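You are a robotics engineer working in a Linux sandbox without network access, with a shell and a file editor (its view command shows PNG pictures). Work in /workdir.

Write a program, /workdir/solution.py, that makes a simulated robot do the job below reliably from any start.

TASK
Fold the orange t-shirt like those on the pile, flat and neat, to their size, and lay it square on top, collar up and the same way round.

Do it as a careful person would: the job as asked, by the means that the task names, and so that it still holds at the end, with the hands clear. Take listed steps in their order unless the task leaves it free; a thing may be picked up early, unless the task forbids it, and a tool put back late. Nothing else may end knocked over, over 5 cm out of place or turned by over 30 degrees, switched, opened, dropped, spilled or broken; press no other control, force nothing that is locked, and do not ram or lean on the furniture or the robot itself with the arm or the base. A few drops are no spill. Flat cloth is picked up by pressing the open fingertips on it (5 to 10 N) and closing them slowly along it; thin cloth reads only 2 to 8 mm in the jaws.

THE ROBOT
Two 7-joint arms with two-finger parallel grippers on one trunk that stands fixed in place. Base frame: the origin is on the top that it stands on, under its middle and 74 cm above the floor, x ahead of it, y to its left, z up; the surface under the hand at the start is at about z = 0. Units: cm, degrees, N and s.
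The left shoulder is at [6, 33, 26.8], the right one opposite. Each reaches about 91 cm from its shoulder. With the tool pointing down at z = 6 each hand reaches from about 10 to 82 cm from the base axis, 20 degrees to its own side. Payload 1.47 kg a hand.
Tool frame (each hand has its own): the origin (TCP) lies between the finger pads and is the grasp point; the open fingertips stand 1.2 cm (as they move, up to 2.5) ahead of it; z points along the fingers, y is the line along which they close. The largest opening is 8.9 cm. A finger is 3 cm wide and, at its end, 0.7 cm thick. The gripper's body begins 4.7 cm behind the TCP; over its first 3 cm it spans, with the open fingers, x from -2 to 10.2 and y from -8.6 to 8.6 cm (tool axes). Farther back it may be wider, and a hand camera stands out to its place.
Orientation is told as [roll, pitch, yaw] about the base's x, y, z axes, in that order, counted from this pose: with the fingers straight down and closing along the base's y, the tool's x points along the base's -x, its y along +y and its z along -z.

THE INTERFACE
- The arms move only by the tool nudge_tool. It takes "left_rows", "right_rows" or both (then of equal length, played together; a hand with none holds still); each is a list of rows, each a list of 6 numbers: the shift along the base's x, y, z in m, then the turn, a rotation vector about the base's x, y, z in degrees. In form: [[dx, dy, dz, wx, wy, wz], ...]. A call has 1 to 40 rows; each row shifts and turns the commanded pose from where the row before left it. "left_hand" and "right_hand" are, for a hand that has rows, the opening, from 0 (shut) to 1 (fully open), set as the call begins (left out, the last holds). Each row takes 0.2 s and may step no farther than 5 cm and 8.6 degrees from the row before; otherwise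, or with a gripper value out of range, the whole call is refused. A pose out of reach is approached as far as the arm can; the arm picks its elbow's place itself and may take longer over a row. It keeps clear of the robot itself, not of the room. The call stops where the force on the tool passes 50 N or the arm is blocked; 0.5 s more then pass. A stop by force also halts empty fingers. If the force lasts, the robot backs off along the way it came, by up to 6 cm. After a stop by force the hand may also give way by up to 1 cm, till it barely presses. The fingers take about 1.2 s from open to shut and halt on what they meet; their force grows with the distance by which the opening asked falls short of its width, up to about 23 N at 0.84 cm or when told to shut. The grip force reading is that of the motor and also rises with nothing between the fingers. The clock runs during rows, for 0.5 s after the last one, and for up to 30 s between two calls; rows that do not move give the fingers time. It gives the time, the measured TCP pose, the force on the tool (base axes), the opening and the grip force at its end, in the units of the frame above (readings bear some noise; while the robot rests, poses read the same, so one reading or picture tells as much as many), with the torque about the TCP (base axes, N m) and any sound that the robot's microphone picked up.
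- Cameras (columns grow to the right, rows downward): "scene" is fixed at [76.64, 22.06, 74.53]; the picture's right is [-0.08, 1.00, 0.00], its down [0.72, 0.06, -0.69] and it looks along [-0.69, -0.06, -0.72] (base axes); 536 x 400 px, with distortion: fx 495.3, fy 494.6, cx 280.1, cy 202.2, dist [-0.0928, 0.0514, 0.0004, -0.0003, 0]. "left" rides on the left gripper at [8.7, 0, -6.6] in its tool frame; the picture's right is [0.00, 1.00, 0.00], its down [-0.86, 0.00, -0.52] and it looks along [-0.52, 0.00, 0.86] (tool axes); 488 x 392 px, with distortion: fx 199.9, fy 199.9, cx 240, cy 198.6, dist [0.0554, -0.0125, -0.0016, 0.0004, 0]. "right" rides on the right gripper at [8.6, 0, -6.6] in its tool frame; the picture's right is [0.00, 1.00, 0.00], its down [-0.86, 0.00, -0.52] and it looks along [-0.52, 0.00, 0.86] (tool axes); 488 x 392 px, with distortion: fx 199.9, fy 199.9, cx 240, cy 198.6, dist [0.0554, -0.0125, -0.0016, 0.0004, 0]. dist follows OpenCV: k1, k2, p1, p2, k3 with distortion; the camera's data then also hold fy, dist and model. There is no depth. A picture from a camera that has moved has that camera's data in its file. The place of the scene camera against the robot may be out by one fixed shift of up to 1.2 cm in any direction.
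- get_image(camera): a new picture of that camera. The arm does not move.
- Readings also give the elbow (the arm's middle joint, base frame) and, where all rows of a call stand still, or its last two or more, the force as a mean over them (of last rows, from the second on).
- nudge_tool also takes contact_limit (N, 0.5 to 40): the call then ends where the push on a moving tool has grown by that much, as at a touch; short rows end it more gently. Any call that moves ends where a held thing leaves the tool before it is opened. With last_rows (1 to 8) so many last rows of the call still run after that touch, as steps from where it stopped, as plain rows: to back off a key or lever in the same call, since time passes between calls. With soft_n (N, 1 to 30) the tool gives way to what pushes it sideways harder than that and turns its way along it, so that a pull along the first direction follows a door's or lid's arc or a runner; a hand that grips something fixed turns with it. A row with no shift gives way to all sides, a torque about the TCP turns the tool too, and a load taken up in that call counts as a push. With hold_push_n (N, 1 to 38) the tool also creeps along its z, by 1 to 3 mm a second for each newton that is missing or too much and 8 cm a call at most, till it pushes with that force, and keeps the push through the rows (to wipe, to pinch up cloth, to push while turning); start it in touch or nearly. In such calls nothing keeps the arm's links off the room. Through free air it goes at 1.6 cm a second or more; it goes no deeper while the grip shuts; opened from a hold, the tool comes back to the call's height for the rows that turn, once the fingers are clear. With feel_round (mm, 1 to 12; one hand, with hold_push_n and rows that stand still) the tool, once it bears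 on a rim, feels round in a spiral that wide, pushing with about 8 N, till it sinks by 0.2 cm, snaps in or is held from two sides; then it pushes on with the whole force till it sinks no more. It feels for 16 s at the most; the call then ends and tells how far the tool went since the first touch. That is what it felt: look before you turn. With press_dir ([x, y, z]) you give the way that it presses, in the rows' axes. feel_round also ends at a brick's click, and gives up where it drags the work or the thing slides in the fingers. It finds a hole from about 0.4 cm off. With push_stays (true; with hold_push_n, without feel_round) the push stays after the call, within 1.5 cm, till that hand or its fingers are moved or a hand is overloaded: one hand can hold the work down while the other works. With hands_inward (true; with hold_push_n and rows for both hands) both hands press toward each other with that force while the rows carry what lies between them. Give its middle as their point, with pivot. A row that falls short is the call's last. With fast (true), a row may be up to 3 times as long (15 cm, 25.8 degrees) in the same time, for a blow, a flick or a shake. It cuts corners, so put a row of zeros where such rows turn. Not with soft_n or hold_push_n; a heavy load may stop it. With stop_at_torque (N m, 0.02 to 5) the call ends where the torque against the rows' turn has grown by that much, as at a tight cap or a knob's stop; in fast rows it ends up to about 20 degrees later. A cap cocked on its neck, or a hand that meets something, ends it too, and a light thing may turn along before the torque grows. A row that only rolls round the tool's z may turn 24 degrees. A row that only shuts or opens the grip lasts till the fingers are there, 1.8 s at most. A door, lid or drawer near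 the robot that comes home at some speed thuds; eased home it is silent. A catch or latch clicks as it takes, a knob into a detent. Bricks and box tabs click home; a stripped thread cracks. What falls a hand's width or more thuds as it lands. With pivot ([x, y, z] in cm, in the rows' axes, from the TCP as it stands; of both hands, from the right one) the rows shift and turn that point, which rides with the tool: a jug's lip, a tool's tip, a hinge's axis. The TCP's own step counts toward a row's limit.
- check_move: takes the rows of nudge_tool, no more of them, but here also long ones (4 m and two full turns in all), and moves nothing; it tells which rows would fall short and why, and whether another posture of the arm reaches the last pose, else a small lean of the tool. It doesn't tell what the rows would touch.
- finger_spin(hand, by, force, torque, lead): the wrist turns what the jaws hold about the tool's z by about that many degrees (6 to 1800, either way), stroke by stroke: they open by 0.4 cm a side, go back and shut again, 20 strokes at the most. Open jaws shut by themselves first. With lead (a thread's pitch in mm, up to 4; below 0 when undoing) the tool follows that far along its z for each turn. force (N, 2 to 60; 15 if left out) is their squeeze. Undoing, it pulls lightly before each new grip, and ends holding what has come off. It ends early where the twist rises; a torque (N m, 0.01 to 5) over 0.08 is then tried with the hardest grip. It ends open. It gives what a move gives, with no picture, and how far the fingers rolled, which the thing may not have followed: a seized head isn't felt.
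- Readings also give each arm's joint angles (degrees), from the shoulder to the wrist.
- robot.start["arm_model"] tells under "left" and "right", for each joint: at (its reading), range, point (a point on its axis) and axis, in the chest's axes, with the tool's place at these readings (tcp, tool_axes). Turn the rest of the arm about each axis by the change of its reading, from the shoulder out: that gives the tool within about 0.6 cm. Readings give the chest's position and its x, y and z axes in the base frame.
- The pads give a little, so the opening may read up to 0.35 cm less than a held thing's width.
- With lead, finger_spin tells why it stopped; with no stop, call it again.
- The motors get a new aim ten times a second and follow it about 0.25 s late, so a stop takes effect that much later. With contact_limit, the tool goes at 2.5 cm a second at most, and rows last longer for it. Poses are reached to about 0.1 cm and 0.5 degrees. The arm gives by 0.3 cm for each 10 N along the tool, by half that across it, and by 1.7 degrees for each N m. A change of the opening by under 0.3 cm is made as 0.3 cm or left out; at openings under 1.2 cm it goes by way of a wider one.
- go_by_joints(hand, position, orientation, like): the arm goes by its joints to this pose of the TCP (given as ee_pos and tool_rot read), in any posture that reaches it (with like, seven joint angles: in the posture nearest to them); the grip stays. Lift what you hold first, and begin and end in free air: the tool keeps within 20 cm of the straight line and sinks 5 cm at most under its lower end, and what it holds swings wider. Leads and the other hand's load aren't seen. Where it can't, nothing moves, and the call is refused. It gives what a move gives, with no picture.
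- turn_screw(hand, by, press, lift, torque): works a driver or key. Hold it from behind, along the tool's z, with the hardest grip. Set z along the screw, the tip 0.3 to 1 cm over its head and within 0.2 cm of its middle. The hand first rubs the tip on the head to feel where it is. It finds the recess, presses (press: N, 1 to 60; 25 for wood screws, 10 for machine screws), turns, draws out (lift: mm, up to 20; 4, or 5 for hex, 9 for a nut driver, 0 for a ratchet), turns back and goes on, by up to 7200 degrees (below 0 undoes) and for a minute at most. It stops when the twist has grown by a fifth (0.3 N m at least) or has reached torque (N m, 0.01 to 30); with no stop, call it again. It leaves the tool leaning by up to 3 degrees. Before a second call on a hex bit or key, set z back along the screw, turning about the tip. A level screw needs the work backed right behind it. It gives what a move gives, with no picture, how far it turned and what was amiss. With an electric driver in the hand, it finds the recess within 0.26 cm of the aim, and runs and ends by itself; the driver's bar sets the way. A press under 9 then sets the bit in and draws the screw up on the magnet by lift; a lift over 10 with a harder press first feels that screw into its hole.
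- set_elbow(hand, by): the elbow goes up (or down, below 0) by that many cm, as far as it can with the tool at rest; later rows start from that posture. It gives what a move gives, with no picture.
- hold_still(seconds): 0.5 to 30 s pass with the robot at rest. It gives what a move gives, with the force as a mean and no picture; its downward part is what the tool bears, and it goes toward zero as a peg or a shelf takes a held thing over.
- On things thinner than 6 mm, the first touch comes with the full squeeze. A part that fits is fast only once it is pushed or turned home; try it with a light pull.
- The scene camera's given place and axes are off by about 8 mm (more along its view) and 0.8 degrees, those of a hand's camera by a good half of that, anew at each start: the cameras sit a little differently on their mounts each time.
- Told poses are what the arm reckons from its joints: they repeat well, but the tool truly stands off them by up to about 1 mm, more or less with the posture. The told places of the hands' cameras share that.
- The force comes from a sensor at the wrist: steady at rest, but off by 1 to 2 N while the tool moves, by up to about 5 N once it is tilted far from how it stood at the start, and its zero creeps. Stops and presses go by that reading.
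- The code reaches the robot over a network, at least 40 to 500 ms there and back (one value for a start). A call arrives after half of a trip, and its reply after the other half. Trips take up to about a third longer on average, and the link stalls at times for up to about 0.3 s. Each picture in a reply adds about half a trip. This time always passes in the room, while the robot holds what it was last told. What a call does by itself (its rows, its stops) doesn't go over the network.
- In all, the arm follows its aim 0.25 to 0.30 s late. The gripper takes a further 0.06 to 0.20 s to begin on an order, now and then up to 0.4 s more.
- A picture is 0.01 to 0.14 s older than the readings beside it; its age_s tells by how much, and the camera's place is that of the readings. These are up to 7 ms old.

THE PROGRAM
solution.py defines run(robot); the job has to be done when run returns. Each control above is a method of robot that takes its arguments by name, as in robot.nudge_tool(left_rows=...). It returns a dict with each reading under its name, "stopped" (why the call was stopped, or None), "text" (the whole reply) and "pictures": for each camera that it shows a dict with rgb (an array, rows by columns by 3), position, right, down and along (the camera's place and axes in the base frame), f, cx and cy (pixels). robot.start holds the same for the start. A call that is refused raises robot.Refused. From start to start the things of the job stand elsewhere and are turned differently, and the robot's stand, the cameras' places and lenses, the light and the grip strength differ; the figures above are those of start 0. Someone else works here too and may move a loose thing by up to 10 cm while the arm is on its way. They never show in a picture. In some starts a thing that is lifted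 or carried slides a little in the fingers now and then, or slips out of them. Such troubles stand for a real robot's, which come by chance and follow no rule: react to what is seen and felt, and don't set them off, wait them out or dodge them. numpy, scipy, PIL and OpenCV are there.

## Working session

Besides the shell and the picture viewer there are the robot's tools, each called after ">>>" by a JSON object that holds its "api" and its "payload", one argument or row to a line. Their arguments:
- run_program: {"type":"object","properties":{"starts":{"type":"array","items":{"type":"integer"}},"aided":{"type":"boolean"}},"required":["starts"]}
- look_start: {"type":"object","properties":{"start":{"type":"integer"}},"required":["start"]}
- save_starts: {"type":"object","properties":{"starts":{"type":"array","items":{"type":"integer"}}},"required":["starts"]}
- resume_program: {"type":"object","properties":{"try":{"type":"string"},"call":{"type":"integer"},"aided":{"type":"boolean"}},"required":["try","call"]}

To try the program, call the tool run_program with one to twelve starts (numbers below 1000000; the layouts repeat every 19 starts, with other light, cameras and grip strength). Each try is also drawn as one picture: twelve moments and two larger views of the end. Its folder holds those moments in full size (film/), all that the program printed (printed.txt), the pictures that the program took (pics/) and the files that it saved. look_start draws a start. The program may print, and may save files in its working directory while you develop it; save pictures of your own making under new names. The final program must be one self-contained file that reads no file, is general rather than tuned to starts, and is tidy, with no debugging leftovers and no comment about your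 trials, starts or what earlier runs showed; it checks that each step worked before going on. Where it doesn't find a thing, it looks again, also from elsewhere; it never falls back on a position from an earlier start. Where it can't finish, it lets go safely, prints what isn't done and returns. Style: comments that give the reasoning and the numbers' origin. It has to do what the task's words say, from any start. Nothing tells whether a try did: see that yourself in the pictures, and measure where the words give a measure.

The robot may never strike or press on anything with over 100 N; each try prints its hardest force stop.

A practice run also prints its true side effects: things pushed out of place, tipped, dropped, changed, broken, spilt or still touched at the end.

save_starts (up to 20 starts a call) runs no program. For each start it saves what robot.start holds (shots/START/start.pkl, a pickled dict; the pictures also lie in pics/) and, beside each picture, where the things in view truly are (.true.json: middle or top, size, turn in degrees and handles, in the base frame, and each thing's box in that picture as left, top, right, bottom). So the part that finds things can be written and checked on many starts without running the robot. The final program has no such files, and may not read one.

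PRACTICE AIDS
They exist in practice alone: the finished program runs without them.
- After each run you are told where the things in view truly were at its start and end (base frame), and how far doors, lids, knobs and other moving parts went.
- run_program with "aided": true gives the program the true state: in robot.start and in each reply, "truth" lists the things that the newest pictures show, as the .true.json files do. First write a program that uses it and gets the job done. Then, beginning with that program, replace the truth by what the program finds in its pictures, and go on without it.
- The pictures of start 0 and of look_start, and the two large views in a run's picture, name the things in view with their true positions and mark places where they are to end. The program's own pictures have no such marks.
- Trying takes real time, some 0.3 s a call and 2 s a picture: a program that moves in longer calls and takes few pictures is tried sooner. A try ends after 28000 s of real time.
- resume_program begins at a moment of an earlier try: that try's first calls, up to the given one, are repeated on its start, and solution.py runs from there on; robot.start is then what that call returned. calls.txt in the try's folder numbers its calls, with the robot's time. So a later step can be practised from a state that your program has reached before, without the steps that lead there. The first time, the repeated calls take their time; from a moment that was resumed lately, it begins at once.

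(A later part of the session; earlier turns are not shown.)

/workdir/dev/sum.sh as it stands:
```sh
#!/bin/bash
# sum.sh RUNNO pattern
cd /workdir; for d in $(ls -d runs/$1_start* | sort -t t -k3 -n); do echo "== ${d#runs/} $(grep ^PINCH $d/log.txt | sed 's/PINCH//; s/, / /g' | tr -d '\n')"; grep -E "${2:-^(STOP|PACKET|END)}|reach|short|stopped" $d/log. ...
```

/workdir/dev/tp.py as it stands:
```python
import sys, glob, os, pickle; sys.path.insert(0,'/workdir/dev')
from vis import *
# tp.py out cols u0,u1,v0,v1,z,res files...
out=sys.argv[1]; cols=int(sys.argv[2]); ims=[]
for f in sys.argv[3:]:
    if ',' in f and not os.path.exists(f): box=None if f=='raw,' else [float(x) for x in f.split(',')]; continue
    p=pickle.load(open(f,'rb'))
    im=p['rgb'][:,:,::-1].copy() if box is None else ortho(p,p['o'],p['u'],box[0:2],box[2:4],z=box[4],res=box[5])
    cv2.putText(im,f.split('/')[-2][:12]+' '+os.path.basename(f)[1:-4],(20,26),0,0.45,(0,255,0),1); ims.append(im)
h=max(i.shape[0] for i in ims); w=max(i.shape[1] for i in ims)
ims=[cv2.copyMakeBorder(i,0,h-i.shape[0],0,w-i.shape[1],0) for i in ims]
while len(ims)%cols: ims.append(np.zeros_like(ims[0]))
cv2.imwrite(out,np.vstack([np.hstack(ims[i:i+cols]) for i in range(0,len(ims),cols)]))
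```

```bash
cd /workdir; python dev/g.py 046 end; python dev/tuck.py 046; dev/sum.sh 046 '^(TWIST wayL|END|TROUBLE|PACKET top[35])' | cut -c1-150; python dev/tp.py tmp/b.png 6 -13,13,-13,13,7.5,0.09 runs/046_start*/*_end.pkl
```

```text
 198 end   a 125 c ( -1.6  -0.0) neck (  9.3  -0.1) hem (  6.3  -5.3) (  6.9   5.0) cor (  8.5  -8.6) (  8.5   8.5) ( -9.7  -7.9) ( -9.9   7.9) top 9.9
 199 end   a 147 c ( -1.2  -0.0) neck (  8.7   0.3) hem (  8.3  -3.9) (  8.2   4.9) cor (  7.6  -9.1) (  7.7   9.2) ( -9.1  -7.9) (-10.1   7.3) top 9.3
 205 end   a 167 c ( -1.1  -0.2) neck (  8.6   1.7) hem (  8.5  -3.8) (  8.6   5.2) cor (  8.4  -8.2) (  7.4   9.6) ( -7.6  -8.8) (-10.3   5.7) top 9.7
 210 end   a 110 c ( -0.9  -0.7) neck (  9.3   0.1) hem (  7.4  -7.4) (  8.5   4.2) cor (  8.0  -9.4) (  8.7   7.6) ( -9.5  -8.5) ( -8.6   7.8) top 9.7
 211 end   a 133 c ( -0.8  -0.3) neck (  9.5   0.4) hem (  7.8  -4.2) (  7.8   3.2) cor (  8.8  -8.3) (  8.3   8.7) ( -9.3  -7.7) ( -9.3   6.9) top 9.5
 213 end   a 109 c ( -0.6  -0.0) neck (  9.4   0.3) hem (  8.6  -2.9) (  8.2   4.4) cor (  8.8  -8.2) (  8.8   8.2) ( -9.0  -8.0) ( -9.2   7.1) top 9.4
 214 end   a 107 c ( -1.2  -0.2) neck (  9.8   0.4) hem (  5.8  -5.7) (  7.1   5.0) cor (  9.0  -8.3) (  9.1   8.1) ( -9.6  -7.7) ( -9.9   7.4) top 9.7
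 216 end   a 155 c ( -0.7   0.3) neck (  9.9   0.6) hem (  7.5  -3.8) (  8.0   5.2) cor (  9.2  -8.0) (  8.8   9.0) ( -9.6  -7.2) ( -8.9   8.4) top 9.1
 220 end   a 108 c ( -0.7   0.1) neck (  9.2  -0.6) hem (  8.9  -3.3) (  8.2   4.8) cor (  8.3  -8.5) (  7.7   9.4) ( -9.0  -7.8) ( -8.6   8.0) top 9.5
 221 end   a 145 c ( -0.9  -0.2) neck (  9.4   0.2) hem (  7.7  -5.3) (  7.8   3.5) cor (  8.1  -9.1) (  8.7   8.7) ( -9.5  -8.5) ( -9.6   7.3) top 9.5
 222 end   a 167 c ( -1.1  -0.2) neck (  9.2   0.7) hem (  7.8  -4.6) (  8.2   2.0) cor (  6.8 -10.0) (  7.8   8.9) ( -9.7  -7.6) ( -8.9   7.8) top 9.7
 227 end   a 128 c ( -0.9  -0.2) neck (  8.8  -0.6) hem (  8.8  -2.8) (  8.2   5.0) cor (  7.9  -9.0) (  7.6   9.5) ( -8.8  -8.3) ( -9.3   7.6) top 9.3
046 0.39:17.9/16.4 0.40:17.1/16.2 0.40:18.0/16.9 0.41:17.0/16.9 0.52:17.3/16.7 0.56:17.0/16.3 0.60:16.4/16.0 0.60:17.0/17.3 0.65:16.8/16.6 0.65:16.8/17.3 0.68:17.6/17.9 0.76:17.3/17.3
moved after laying [] 12
== 046_start198  [0.25 0.35] [0.33 0.25] [0.28 0.28] [0.45 0.65] [0.68]
PACKET top3 [28.91, 20.24] 133.06 size 18.26 19.71 fill 0.9 print [-0.47, 0.17] 0.0
PACKET top5 [48.68, 21.24] 315.57 size 19.51 21.56 fill 0.86 print [-0.69, 0.34] 32.119998931884766
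TWIST wayL 15.53 -6.93 11.15 2.11
TROUBLE the pile is not to be seen as a whole
END overhang [0.87, 1.05] shift [1.04, -0.12] height 2.66
== 046_start199  [0.32 0.4] [0.32 0.28] [0.28 0.28] [0.6 0.6] [0.6]
PACKET top3 [25.73, 18.59] 138.67 size 17.73 20.3 fill 0.93 print [-0.47, 0.02] 0.0
PACKET top5 [44.09, 19.56] 316.97 size 18.26 20.62 fill 0.89 print [-1.37, -0.55] 31.8799991607666
TWIST wayL 14.5 -8.23 10.69 1.23
END overhang [0.74, 0.43] shift [-0.02, -0.07] height 2.62
== 046_start205  [0.37 0.37] [0.44 0.32] [0.37 0.39] [0.64 0.55] [0.6]
PACKET top3 [22.58, 17.26] 139.04 size 17.58 19.91 fill 0.9 print [-0.26, 0.2] 0.0
PACKET top5 [41.23, 17.95] 315.49 size 18.48 20.24 fill 0.83 print [-1.07, -0.16] 27.15999984741211
TWIST wayL 14.77 -8.46 10.81 1.17
END overhang [1.27, 1.16] shift [0.04, 0.13] height 2.55
== 046_start210  [0.53 0.36] [0.28 0.28] [0.36 0.31] [0.64 0.64] [0.39]
PACKET top3 [23.85, 18.51] 145.01 size 18.58 19.3 fill 0.92 print [-0.32, 0.06] 0.0
PACKET top5 [42.62, 23.03] 327.76 size 18.61 21.04 fill 0.9 print [-0.68, -0.01] 29.780000686645508
TWIST wayL 15.15 -7.68 11.82 2.07
END overhang [0.48, 1.54] shift [0.72, -0.37] height 3.04
== 046_start211  [0.4 0.35] [0.4 0.4] [0.32 0.35] [0.48 0.56] [0.4]
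PACKET top3 [24.41, 20.19] 142.14 size 17.8 19.52 fill 0.95 print [-0.09, 0.02] 0.0
PACKET top5 [42.84, 22.43] 319.23 size 18.19 21.16 fill 0.89 print [-0.77, -0.22] 29.399999618530273
TWIST wayL 15.11 -7.02 11.38 2.18
END overhang [0.64, 0.46] shift [0.83, -0.17] height 2.43
== 046_start213  [0.48 0.4] [0.4 0.44] [0.32 0.36] [0.68 0.6] [0.56]
PACKET top3 [25.1, 18.84] 130.23 size 17.65 19.52 fill 0.94 print [-0.17, 0.07] 0.0
PACKET top5 [41.48, 15.93] 311.12 size 17.89 20.54 fill 0.9 print [-1.0, -0.36] 29.639999389648438
TWIST wayL 14.57 -7.84 9.97 1.06
END overhang [0.9, 0.57] shift [0.53, -0.45] height 2.6
== 046_start214  [0.24 0.4] [0.44 0.36] [0.36 0.32] [0.64 0.64] [0.76]
PACKET top3 [28.16, 25.97] 134.12 size 17.69 19.69 fill 0.9 print [-0.42, 0.14] 0.0
PACKET top5 [41.68, 21.52] 313.86 size 18.6 21.72 fill 0.86 print [-0.52, 0.82] 31.530000686645508
TWIST wayL 16.02 -7.73 10.27 1.27
END overhang [0.89, 0.86] shift [1.39, 0.04] height 2.76
== 046_start216  [0.3 0.34] [0.27 0.34] [0.27 0.27] [0.34 0.65] [0.53 0.68] [0.65]
PACKET top3 [24.88, 20.96] 146.93 size 17.85 19.48 fill 0.95 print [-0.22, 0.02] 0.0
TROUBLE a pinch did not take all plies of the fold
PACKET top5 [41.11, 22.3] 324.81 size 18.13 21.12 fill 0.9 print [-0.65, -0.26] 29.06999969482422
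TWIST wayL 15.58 -8.17 10.5 1.16
END overhang [0.87, 0.73] shift [1.3, 0.12] height 2.53
== 046_start220  [0.41 0.41] [0.44 0.24] [0.32 0.36] [0.65 0.68] [0.65]
PACKET top3 [24.89, 20.34] 137.91 size 18.29 19.63 fill 0.94 print [-0.29, -0.01] 0.0
PACKET top5 [41.81, 20.56] 318.76 size 18.8 20.74 fill 0.89 print [-1.17, -0.75] 30.84000015258789
TWIST wayL 14.44 -9.03 9.58 0.28
END overhang [0.9, 0.53] shift [0.31, -0.98] height 2.38
== 046_start221  [0.23 0.23] [0.23 0.36] [0.36 0.32] [0.44 0.61] [0.4]
PACKET top3 [27.69, 17.83] 137.42 size 18.29 19.39 fill 0.92 print [-0.28, 0.09] 0.0
PACKET top5 [46.37, 18.76] 311.56 size 18.36 21.09 fill 0.91 print [-0.52, 0.2] 29.479999542236328
TWIST wayL 15.15 -7.4 11.4 2.0
END overhang [0.78, 0.79] shift [1.01, -0.07] height 2.78
== 046_start222  [0.32 0.35] [0.41 0.43] [0.32 0.35] [0.49 0.72] [0.52]
PACKET top3 [22.34, 19.36] 135.84 size 17.64 19.93 fill 0.93 print [-0.18, 0.0] 0.0
PACKET top5 [37.27, 15.49] 316.63 size 18.63 20.71 fill 0.87 print [-1.54, 0.67] 30.709999084472656
TWIST wayL 14.64 -7.86 11.77 1.96
END overhang [0.38, 1.11] shift [0.3, 0.14] height 2.84
== 046_start227  [0.48 0.37] [0.37 0.24] [0.31 0.44] [0.75 0.68] [0.41]
PACKET top3 [23.97, 19.51] 139.62 size 18.41 19.84 fill 0.92 print [-0.32, 0.08] 0.0
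PACKET top5 [42.81, 23.17] 324.76 size 18.6 20.08 fill 0.89 print [-0.82, -0.19] 23.760000228881836
TWIST wayL 14.47 -8.4 10.64 1.12
END overhang [0.51, 1.11] shift [0.31, -0.94] height 2.42
```

View /workdir/tmp/b.png

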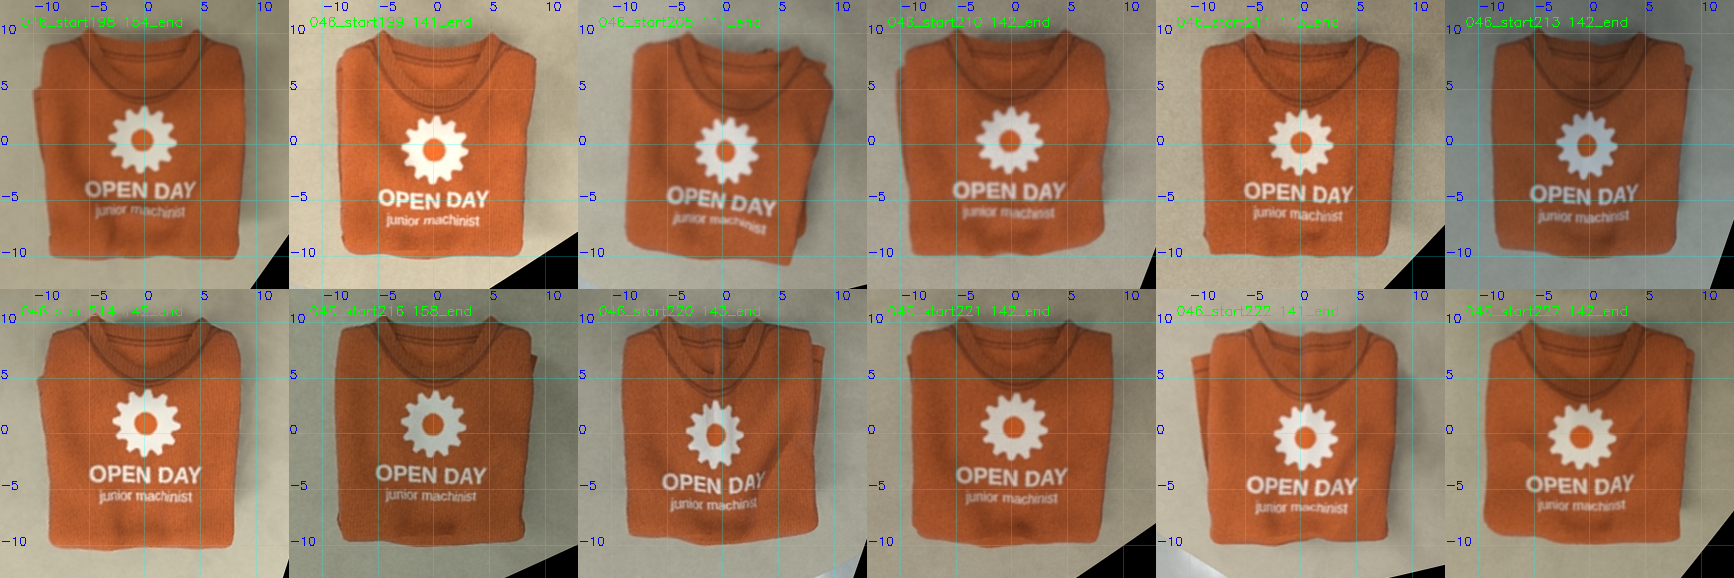

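```bash
cd /workdir; wc -l src/*; cat dev/mk.sh; cat src/a_head.py src/b_arms.py
```

```text
   75 src/a_head.py
  172 src/b_arms.py
  240 src/c_eyes.py
  559 src/d_job.py
   23 src/z_dbg.py
 1069 total
#!/bin/bash
cd /workdir; cat src/a_head.py src/b_arms.py src/c_eyes.py src/d_job.py src/z_dbg.py "$@" > solution.py; python -m py_compile solution.py; date
"""Folds the orange t-shirt to the size of those on the pile and lays it on top of them.

The shirt lies on its face. Both hands fold each side, with its sleeve, over the back, bring the
hem up to the shoulders and turn the packet over like a page, so that its collar shows. Only the
left arm reaches the pile, and a packet that hangs from one hand falls into pleats; so that hand
draws it by its fold round the pile and up over the collars. Every step is planned from a picture
of a hand's camera, checked by another, and tried again if it did not work.

Units: cm, degrees and N, in the base frame.
"""
import contextlib
import itertools
from functools import partial

import cv2
import numpy as np
from scipy.optimize import least_squares
from scipy.spatial import cKDTree
from scipy.spatial.transform import Rotation

HANDS = ("left", "right")
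UP = np.array([0.0, 0.0, 1.0])
SHOULDER = {"left": np.array([6.0, 33.0]), "right": np.array([6.0, -33.0])}
FULL_OPEN = 8.9                     # the jaws' largest opening
TIP = 2.5                           # from the TCP to the tips of the shut fingers
LENS = np.array([-8.7, 0.0, 9.1])   # the hand's camera from those tips, upright at yaw 0
EMPTY = 0.09                        # one ply, doubled, reads 0.15 in the jaws; empty jaws read 0
HALF_SPAN = 7.3                     # half the least distance of two hands' fingertips
FOLD_OPENING = 3.6                  # astride a packet's fold: one finger presses 3.2 cm inside it,
FOLD_INSET = 1.4                    # past the rounds of all plies, the other stands 0.4 outside
PRINT = 10.0                        # cm2 of white that mark a shirt's face; its print has 35
ROUND = 24.5                        # half the pile's diagonal, half a packet's width and 2 to spare
TOLERANCE = 2.5                     # the task's, for the size and for the edges
TRIES = 4                           # for each step
import pickle, time  # DEV
LOG = open('log.txt', 'w')  # DEV
T0 = time.time()  # DEV
def note(*a): print(*[np.round(x, 2).tolist() if isinstance(x, (np.ndarray, float, np.floating)) else x for x in a], file=LOG, flush=True)  # DEV
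V = {}  # DEV


class Trouble(Exception):
    """A step did not go as planned; the job lets go, looks again and may repeat it."""


def unit(degrees):
    return np.array([np.cos(np.radians(degrees)), np.sin(np.radians(degrees))])


def heading(vector):
    return np.degrees(np.arctan2(vector[1], vector[0]))


def nearest_turn(angle, to, period=360.0):
    """The equivalent of `angle` that lies closest to `to`."""
    return to + (angle - to + period / 2) % period - period / 2


class Frame:
    """Axes on the table: u runs toward a garment's collar, v to the right of that."""

    def __init__(self, origin, angle):
        self.origin, self.angle = np.array(origin, float), angle
        self.u, self.v = unit(angle), unit(angle - 90)

    def at(self, u, v):
        return self.origin + u * self.u + v * self.v

    def local(self, points):
        return (np.asarray(points) - self.origin) @ np.array([self.u, self.v]).T

    def moved(self, u, v):
        return Frame(self.at(u, v), self.angle)


# ---------------------------------------------------------------- moving the hands

def pose(xy, z, yaw, lean=(0.0, 0.0)):
    """A hand's pose: where its shut fingertips are, its yaw and its lean.

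    The lean is a level vector, in degrees, toward which the fingers point. The yaw is not
    wrapped: it stays between -360 and 0, the ends of the wrist's turn for an arm that points
    ahead, so that straight blends of these poses never cross the wrist's stop.
    """
    return np.array([xy[0], xy[1], z, yaw, lean[0], lean[1]], float)


def at_height(p, z):
    return np.r_[p[:2], z, p[3:]]


def tilt(lean):
    return Rotation.from_rotvec([lean[1], -lean[0], 0.0], degrees=True)


def tcp_of(p):
    turn = tilt(p[4:]) * Rotation.from_euler("z", p[3], degrees=True)
    return p[:3] + TIP * turn.apply(UP), turn


def view_pose(xy, height, yaw):
    """Puts the hand's camera over xy.

    It looks 31 degrees in toward the fingers; with the hand pitched by half of that, what lies
    straight below it shows well clear of them.
    """
    p = pose(xy, height, yaw, -15 * unit(yaw))
    p[:3] -= tcp_of(p)[1].apply(LENS)
    return p


def within_reach(hand, p):
    """Leans a hand about its fingertips, as far as its wrist needs to stay in a good range.

    By the arm's model the wrist is 27 cm up the tool, and the arm is stretched with it 63 cm
    from the shoulder (plus an offset of 7.6). Close in, the elbow backs out behind the
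    shoulder, where the left arm has the wall: the inner bound keeps it within 10 cm.
    The last joint stops 355 degrees short of the arm's heading; the elbow can lend 7 more.
    """
    arm, p = heading(p[:2] - SHOULDER[hand]), p.copy()
    outward, p[3] = unit(arm), max(p[3], arm - 362)
    inner = np.interp(p[2], [1, 3, 6, 9, 13, 21], [11.5, 16, 21.5, 25.5, 27.5, 28.5])
    for _ in range(4):
        wrist = p[:3] + tilt(p[4:]).apply(np.r_[-7.6 * outward, 27]) - np.r_[SHOULDER[hand], 26.8]
        excess = max(np.linalg.norm(wrist) - 63, 0) - max(inner - wrist[:2] @ outward, 0)
        p[4:] += np.degrees(excess / 27) * outward
    return p


def blend(hand, start, end, rows):
    """The poses of a straight move. A hand that starts out of range comes into it by degrees."""
    lack = within_reach(hand, start) - start
    return [within_reach(hand, start + (end - start) * t) - (1 - t) * lack
            for t in np.linspace(0, 1, rows + 1)[1:]]


class Arms:
    """Moves the hands through absolute poses, and raises Trouble where they do not get there."""

    def __init__(self, robot):
        self.robot = robot
        self.at = {hand: np.zeros(6) for hand in HANDS}
        self.n = 0  # DEV
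        self._read(robot.start, self.at)

    def _read(self, reply, expected):
        self.reply = reply
        for hand in HANDS:
            turn = Rotation.from_euler("xyz", reply[hand + "_tool_rot"], degrees=True)
            fingers = turn.apply(-UP)
            lean = fingers[:2] * np.degrees(1 / np.sinc(np.arccos(min(1.0, -fingers[2])) / np.pi))
            yaw = heading((tilt(lean).inv() * turn).apply([1.0, 0.0, 0.0]))
            tip = np.array(reply[hand + "_ee_pos"]) + TIP * fingers
            self.at[hand] = pose(tip, tip[2], nearest_turn(yaw, expected[hand][3]), lean)

    def _call(self, control, arguments, expected):
        """Tells whether the call was carried out. A refused one may have been broken off on its
        way, so the hands' poses are then read anew."""
        try:
            reply, carried_out = control(**arguments), True
        except self.robot.Refused as refusal:
            print(f"A move was refused: {refusal}.")
            note('REFUSED', refusal)  # DEV
            reply, carried_out = self.robot.hold_still(seconds=0.5), False
        self._read(reply, expected)
        self.n += 1; d = reply  # DEV
        note(f"[{self.n}] t={d['time_s']} real={time.time()-T0:.0f}", {k: len(x) if 'rows' in k else round(x * 8.9, 1) if '_hand' in k else x for k, x in arguments.items() if k not in ('position', 'orientation', 'like')}, d['stopped'] or '', *[l for l in d['text'].split('\n') if 'reach' in l or 'short' in l or 'sound' in l or 'heard' in l])  # DEV
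        for h in [h for h in HANDS if h + '_rows' in arguments or arguments.get('hand') == h]: note('    ', h[0], np.round(self.at[h], 1), 'F', d[h + '_force'], 'w', d[h + '_width'], 'g', d[h + '_grasp_force'], 'q', [int(q) for q in d[h + '_joint angles']])  # DEV
        if reply["stopped"]:
            raise Trouble(f"a move was stopped ({reply['stopped']})")
        return carried_out

    def progress(self, ways):
        """The index of those poses, on equally long ways, that the hands are nearest to."""
        return np.argmin(sum(np.linalg.norm(np.array(way) - self.at[hand], axis=1)
                             for hand, way in ways.items()))

    def _nudge(self, tracks, opening, options):
        """One call with a pose a row. If it is broken off, the rest is sent again."""
        goal = {**self.at, **{hand: track[-1] for hand, track in tracks.items()}}
        for _ in range(TRIES):
            arguments = dict(options)
            for hand, track in tracks.items():
                stations = [tcp_of(p) for p in [self.at[hand]] + track]
                arguments[hand + "_rows"] = [
                    np.r_[(b - a) / 100, (rb * ra.inv()).as_rotvec(degrees=True)].tolist()
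                    for (a, ra), (b, rb) in zip(stations, stations[1:])]
                if opening is not None:
                    arguments[hand + "_hand"] = opening / FULL_OPEN
            if self._call(self.robot.nudge_tool, arguments, goal):
                break
            done = self.progress(tracks)
            tracks = {hand: track[done:] for hand, track in tracks.items()}
        else:
            raise Trouble("a move was refused again and again")
        # Poses are met to 0.1 cm; only a pressing hand may be higher or lower.
        axes = 2 if "hold_push_n" in options else 3
        for hand in tracks:
            if np.linalg.norm((self.at[hand] - goal[hand])[:axes]) > 1.5:
                raise Trouble(f"the {hand} hand fell short of its aim")

    def move(self, ways, opening=None, step=4.2):
        """Takes each hand through its poses, in step with the other, `step` cm a row at most."""
        if not all(np.isfinite(way).all() for way in ways.values()):
            raise Trouble("the picture gave no place to go to")
        tracks = {hand: [self.at[hand]] for hand in ways}
        for leg in range(max(len(way) for way in ways.values())):
            for rows in range(1, 90):
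                legs = {hand: blend(hand, tracks[hand][-1], way[min(leg, len(way) - 1)], rows)
                        for hand, way in ways.items()}
                steps = np.concatenate([np.diff(tracks[hand][-1:] + legs[hand], axis=0)
                                        for hand in ways])
                # A row may go 5 cm and turn 8.6 degrees.
                if (np.linalg.norm(steps[:, :3], axis=1).max() <= step
                        and np.linalg.norm(steps[:, 3:], axis=1).max() <= 8.0):
                    break
            for hand in ways:
                tracks[hand] += legs[hand]
        # A call takes 40 rows. Cloth is carried in shorter ones, as long ones may be broken off.
        rows, most = len(tracks[next(iter(ways))]) - 1, 12 if any(map(self.holds, ways)) else 40
        for part in np.array_split(np.arange(1, rows + 1), np.ceil(rows / most)):
            self._nudge({hand: [track[i] for i in part] for hand, track in tracks.items()},
                        opening, {})

    def stay(self, hands, rows, opening=None, **options):
        self._nudge({hand: [self.at[hand]] * rows for hand in hands}, opening, options)

    def centre_left_elbow(self):
        """Brings the left elbow back over its arm; dodging the other arm swings it to the wall."""
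        p = self.at["left"]
        arm, (place, turn) = heading(p[:2] - SHOULDER["left"]), tcp_of(p)
        # With the third and the fifth joint at zero, the whole arm lies in one upright plane.
        arguments = dict(hand="left", position=place.tolist(),
                         orientation=turn.as_euler("xyz", degrees=True).tolist(),
                         like=[-arm, 0, 0, 116, 0, 62, p[3] - arm + 180])
        if not self._call(self.robot.go_by_joints, arguments, dict(self.at)):
            raise Trouble("the left elbow could not be brought back")

    def raised(self, hand, z):
        """The hand's pose as it stands, but at least z high."""
        return at_height(self.at[hand], max(self.at[hand][2], z))

    def holds(self, hand):
        """Whether the jaws are shut on cloth, which reads 0.8 cm at the most."""
        return EMPTY < self.reply[hand + "_width"] < 1.5
```

```bash
cd /workdir; cat src/c_eyes.py
```

```text
# ---------------------------------------------------------------- seeing

class Shot:
    """One picture of a hand's camera, with the outlines of the orange things in it."""

    def __init__(self, hand, picture, mounts):
        self.hand, self.picture, self.mounts = hand, picture, mounts
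        self.rgb = cv2.GaussianBlur(np.asarray(picture["rgb"], np.float32), (0, 0), 0.7)
        self.matrix = np.array([[picture["f"], 0, picture["cx"]],
                                [0, picture["fy"], picture["cy"]], [0, 0, 1.0]])
        self.dist = np.array(picture["dist"], float)
        self.blobs = self._find_blobs()

    def _find_blobs(self):
        """Each as (rays of its outline, which of them are a true edge and not a hidden one)."""
        fine = cv2.resize(self.rgb, None, fx=2, fy=2, interpolation=cv2.INTER_LINEAR)
        red, green, blue = np.moveaxis(fine, 2, 0)
        # (R - G) / (R + G) is about 0.35 on the cloth and 0.05 on the table, in any light.
        dark = red < 0.27 * np.percentile(red, 80)
        orange = ((red - green) > 0.19 * (red + green + 10)) & (green > 0.9 * blue) & ~dark
        orange = cv2.morphologyEx(orange.astype(np.uint8), cv2.MORPH_OPEN, np.ones((3, 3)))
        # The black fingers, the gripper's body at the bottom and the rim cut outlines off.
        hidden = cv2.morphologyEx(dark.astype(np.uint8), cv2.MORPH_OPEN, np.ones((9, 9)))
        hidden[-130:] = 1
        labels = cv2.connectedComponents(hidden)[1]
        hidden = (labels == labels[-1, 0]).astype(np.uint8)
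        hidden[:1], hidden[:, :1], hidden[:, -1:] = 1, 1, 1
        hidden = cv2.dilate(hidden, np.ones((13, 13)))
        blobs = []
        for contour in cv2.findContours(orange, cv2.RETR_EXTERNAL, cv2.CHAIN_APPROX_NONE)[0]:
            if cv2.contourArea(contour) > 3000:
                pixels = contour[::2, 0]
                blobs.append((self.rays((pixels - 0.5) / 2), hidden[pixels[:, 1], pixels[:, 0]] == 0))
        return blobs

    def rays(self, pixels):
        flat = cv2.undistortPoints(np.asarray(pixels, float)[:, None], self.matrix, self.dist)[:, 0]
        return np.c_[flat, np.ones(len(flat))]

    def camera(self, mount=None):
        """Place and axes of the camera, with the mount's error (shift, turn) taken out."""
        mount = self.mounts[self.hand] if mount is None else mount
        axes = np.array([self.picture[name] for name in ("right", "down", "along")], float).T
        return (np.array(self.picture["position"], float) + axes @ mount[:3],
                axes @ Rotation.from_rotvec(mount[3:], degrees=True).as_matrix())

    def on_plane(self, rays, z, mount=None):
        place, axes = self.camera(mount)
        ways = rays @ axes.T
        return place[:2] + ways[:, :2] * ((place[2] - z) / np.maximum(-ways[:, 2:], 0.05))

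    def from_above(self, frame, us, vs, z):
        """The picture redrawn on the level z: a row for each of us, a column for each of vs."""
        u, v = np.meshgrid(us, vs, indexing="ij")
        points = np.c_[frame.at(u.reshape(-1, 1), v.reshape(-1, 1)), np.full(u.size, z)]
        place, axes = self.camera()
        pixels = cv2.projectPoints((points - place) @ axes, np.zeros(3), np.zeros(3),
                                   self.matrix, self.dist)[0]
        return cv2.remap(self.rgb, pixels.reshape(*u.shape, 2).astype(np.float32), None,
                         cv2.INTER_LINEAR)

    def outlines(self, z):
        return [Outline(self, rays, seen, z) for rays, seen in self.blobs]

    def outline_near(self, xy, z, least_area=120.0):
        """The orange thing on the level z that is nearest to xy, or None."""
        found = [o for o in self.outlines(z) if least_area < o.area < 2500]
        return max(found, default=None, key=lambda o: cv2.pointPolygonTest(
            o.points.astype(np.float32), tuple(map(float, xy)), True))


class Outline:
    """The outline of an orange thing, taken to lie on the level z."""

    def __init__(self, shot, rays, seen, z):
        self.shot, self.rays, self.seen, self.z = shot, rays, seen, z
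        self.points = shot.on_plane(rays, z)
        moments = cv2.moments(self.points.astype(np.float32))
        self.area = moments["m00"]
        self.centre = np.array([moments["m10"], moments["m01"]]) / max(self.area, 1e-6)
        self.whole = seen.mean() > 0.985

    def on_level(self, z):
        return Outline(self.shot, self.rays, self.seen, z)

    def square_angle(self, near):
        """The direction, of four, that most of the outline runs along or across."""
        chords = np.roll(self.points, -10, 0) - np.roll(self.points, 10, 0)
        angles, lengths = heading(chords.T), np.hypot(*chords.T)
        best = max(range(90), key=lambda a: lengths[abs(nearest_turn(angles, a, 90) - a) < 5].sum())
        for _ in range(3):
            turned = nearest_turn(angles, best, 90)
            close = abs(turned - best) < 8
            best = np.average(turned[close], weights=lengths[close])
        return nearest_turn(best, near, 90)

    def white_print(self, shot=None, z=None):
        """The middle of the white print inside the outline, and the area that it covers.

        It is taken from the outline's own picture and level, unless others are given.
        """
        frame, grid = Frame(self.centre, 90), np.arange(-16, 16, 0.1)
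        blue = (shot or self.shot).from_above(frame, grid, grid, z or self.z)[..., 2]
        corners = np.round((frame.local(self.points)[:, ::-1] + 16) / 0.1).astype(np.int32)
        inside = cv2.fillPoly(np.zeros(blue.shape, np.uint8), [corners], 1)
        inside = cv2.erode(inside, np.ones((15, 15))) > 0
        # The orange cloth has little blue in it; the print has three times as much or more.
        cloth = np.median(blue[inside])
        weight = np.clip((blue - 1.6 * cloth - 15) / (cloth + 15), 0, 1) * inside
        total = weight.sum() + 1e-6
        return frame.at(weight.sum(1) @ grid / total, weight.sum(0) @ grid / total), total * 0.01

    def share_on(self, other, xy, radius=11.0):
        """How much of what shows of this outline around xy lies on the other one."""
        near = self.points[self.seen & (np.linalg.norm(self.points - xy, axis=1) < radius)]
        return np.mean(cKDTree(other.points).query(near)[0] < 0.9) if len(near) > 20 else 0.0


class Shirt:
    """The shirt at its full length, in a frame set on the hem below the middle of the collar."""

    def __init__(self, outline, angle=None):
        self.outline = outline
        if angle is None:
            # Of the four sides of an open shirt only the hem is a long straight edge.
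            def flush(a):
                u = outline.points @ unit(a)
                return np.ptp(outline.points[u < u.min() + 1.5] @ unit(a - 90)) * np.sum(u < u.min() + 1.5)
            angle = max(outline.square_angle(135) + np.array([0, 90, -90, -180]), key=flush)
        frame = Frame(outline.centre, outline.square_angle(angle))
        u, v = frame.local(outline.points).T
        # The two ends of the collar, some 10 cm apart, are the highest points of the outline.
        ends = []
        for _ in range(2):
            free = abs(v - ends[0][1]) > 6 if ends else np.isfinite(v)
            peak = np.flatnonzero(free)[np.argmax(u[free])]
            ends.append((u[peak], v[(u > u[peak] - 0.3) & (abs(v - v[peak]) < 2)].mean()))
        top, middle = np.mean(ends, 0)
        hem = np.median(u[(u < u.min() + 4) & (abs(v - middle) < 6)])
        self.frame, self.length = frame.moved(hem, middle), top - hem
        self.u, self.v = self.frame.local(outline.points).T

    def edge(self, side, low, high):
        """How far the edge on one side (+1 or -1) lies from the middle line, between two u."""
        return np.median(side * self.v[(side * self.v > 0) & (self.u > low) & (self.u < high)])

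    def reach(self, side, low, high):
        """The same for the farthest point."""
        return np.max(side * self.v[(self.u > low) & (self.u < high)])

    def hem_corner(self, side):
        out = self.edge(side, 1.5, 4.5)
        beside = (side * self.v > out - 4) & (side * self.v < out - 1) & (self.u < 6)
        return np.array([np.median(self.u[beside]), side * out])

    def cuff(self, side):
        """The upper and the lower corner of a sleeve that stands out."""
        points, out = np.c_[self.u, self.v], side * self.v
        sleeve = points[(out > out.max() - 6) & (self.u > 0.4 * self.length)]
        return points[np.argmax(out)], sleeve[np.argmax(sleeve @ [-1.0, 0.3 * side])]


class Packet:
    """A folded shirt, in a frame set on its middle."""

    def __init__(self, outline, angle):
        self.outline = outline
        frame = Frame(outline.centre, outline.square_angle(angle))
        points = frame.local(outline.points)
        low, high = points.min(0), points.max(0)
        self.frame = frame.moved(*(low + high) / 2)
        self.length, self.width = high - low
        self.u, self.v = self.frame.local(outline.points).T

    def fold_at(self, v):
        """The u of the folded edge, which lies opposite the collar. Near a corner it is read a
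        little farther in, so that no points of the side edge are mixed in."""
        v = np.clip(v, 3.5 - self.width / 2, self.width / 2 - 3.5)
        return np.median(self.u[(self.u < 4 - self.length / 2) & (abs(self.v - v) < 1.5)])

    def edge(self, side, low, high):
        return np.median(side * self.v[(side * self.v > 0) & (self.u > low) & (self.u < high)])


class Pile(Packet):
    """The top shirt of the pile, from its outlines in a view from aside and one from above."""

    def __init__(self, outlines):
        # The two lines of sight to the middle of the print cross at the height of the top.
        rows, sums = [], []
        for o in outlines:
            place = o.shot.camera()[0]
            slope = (o.white_print()[0] - place[:2]) / (o.z - place[2])
            rows += [[1, 0, -slope[0]], [0, 1, -slope[1]]]
            sums += list(place[:2] - slope * place[2])
        crossing = np.linalg.lstsq(np.array(rows), np.array(sums), rcond=None)[0]
        if np.abs(np.array(rows) @ crossing - sums).max() > 0.5 or not 1 < crossing[2] < 15:
            raise Trouble("the pile moved while it was measured")
        self.print_at, self.top = crossing[:2], crossing[2]
        # A folded shirt is widest about 1 cm under its top. The print lies low on the chest, so
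        # the collar is on the far side of the middle from it.
        above = outlines[-1].on_level(self.top - 1)
        super().__init__(above, heading(above.centre - self.print_at))


def fit_mounts(outlines):
    """Finds how the two hand cameras sit on their mounts from views of one flat outline.

    The told camera poses are off by about 0.45 cm and 0.45 degrees, which would put an edge
    up to 1 cm wrong; the hands' own poses are good to 0.1 cm. So the errors are those that
    make all views agree. Returns them and the share of the outlines that then agrees.
    """
    def placed(errors):
        return [o.shot.on_plane(o.rays, o.z, errors.reshape(2, 6)[HANDS.index(o.shot.hand)])
                for o in outlines]

    def misfit(errors):
        points = placed(errors)
        gaps = [((points[i][mine] - points[j][theirs]) * normals).sum(1)
                for i, mine, j, theirs, normals in links]
        # Neighbouring points err alike, so each counts as if it were only good to 0.8 cm.
        return np.concatenate([np.concatenate(gaps) / 0.8, errors / usual])

    errors, usual = np.zeros(12), np.tile([0.3, 0.3, 0.45, 0.3, 0.3, 0.3], 2)
    for reach in (2.0, 1.0, 0.5, 0.4):
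        points, links, shares = placed(errors), [], np.eye(len(outlines))
        for i, j in itertools.permutations(range(len(outlines)), 2):
            mine = np.flatnonzero(outlines[i].seen)[::5]
            gap, theirs = cKDTree(points[j]).query(points[i][mine])
            shown = outlines[j].seen[theirs]
            keep = shown & (gap < reach)
            along = (np.roll(points[j], -4, 0) - np.roll(points[j], 4, 0))[theirs[keep]]
            normals = along[:, ::-1] * [1, -1] / (np.hypot(*along.T)[:, None] + 1e-9)
            links.append((i, mine[keep], j, theirs[keep], normals))
            shares[i, j] = keep.sum() / max(shown.sum(), 1)
        errors = least_squares(misfit, errors).x
    note('mounts', errors, 'shares', np.maximum(shares, shares.T).min(0))  # DEV
    return dict(zip(HANDS, errors.reshape(2, 6))), np.maximum(shares, shares.T).min()
```

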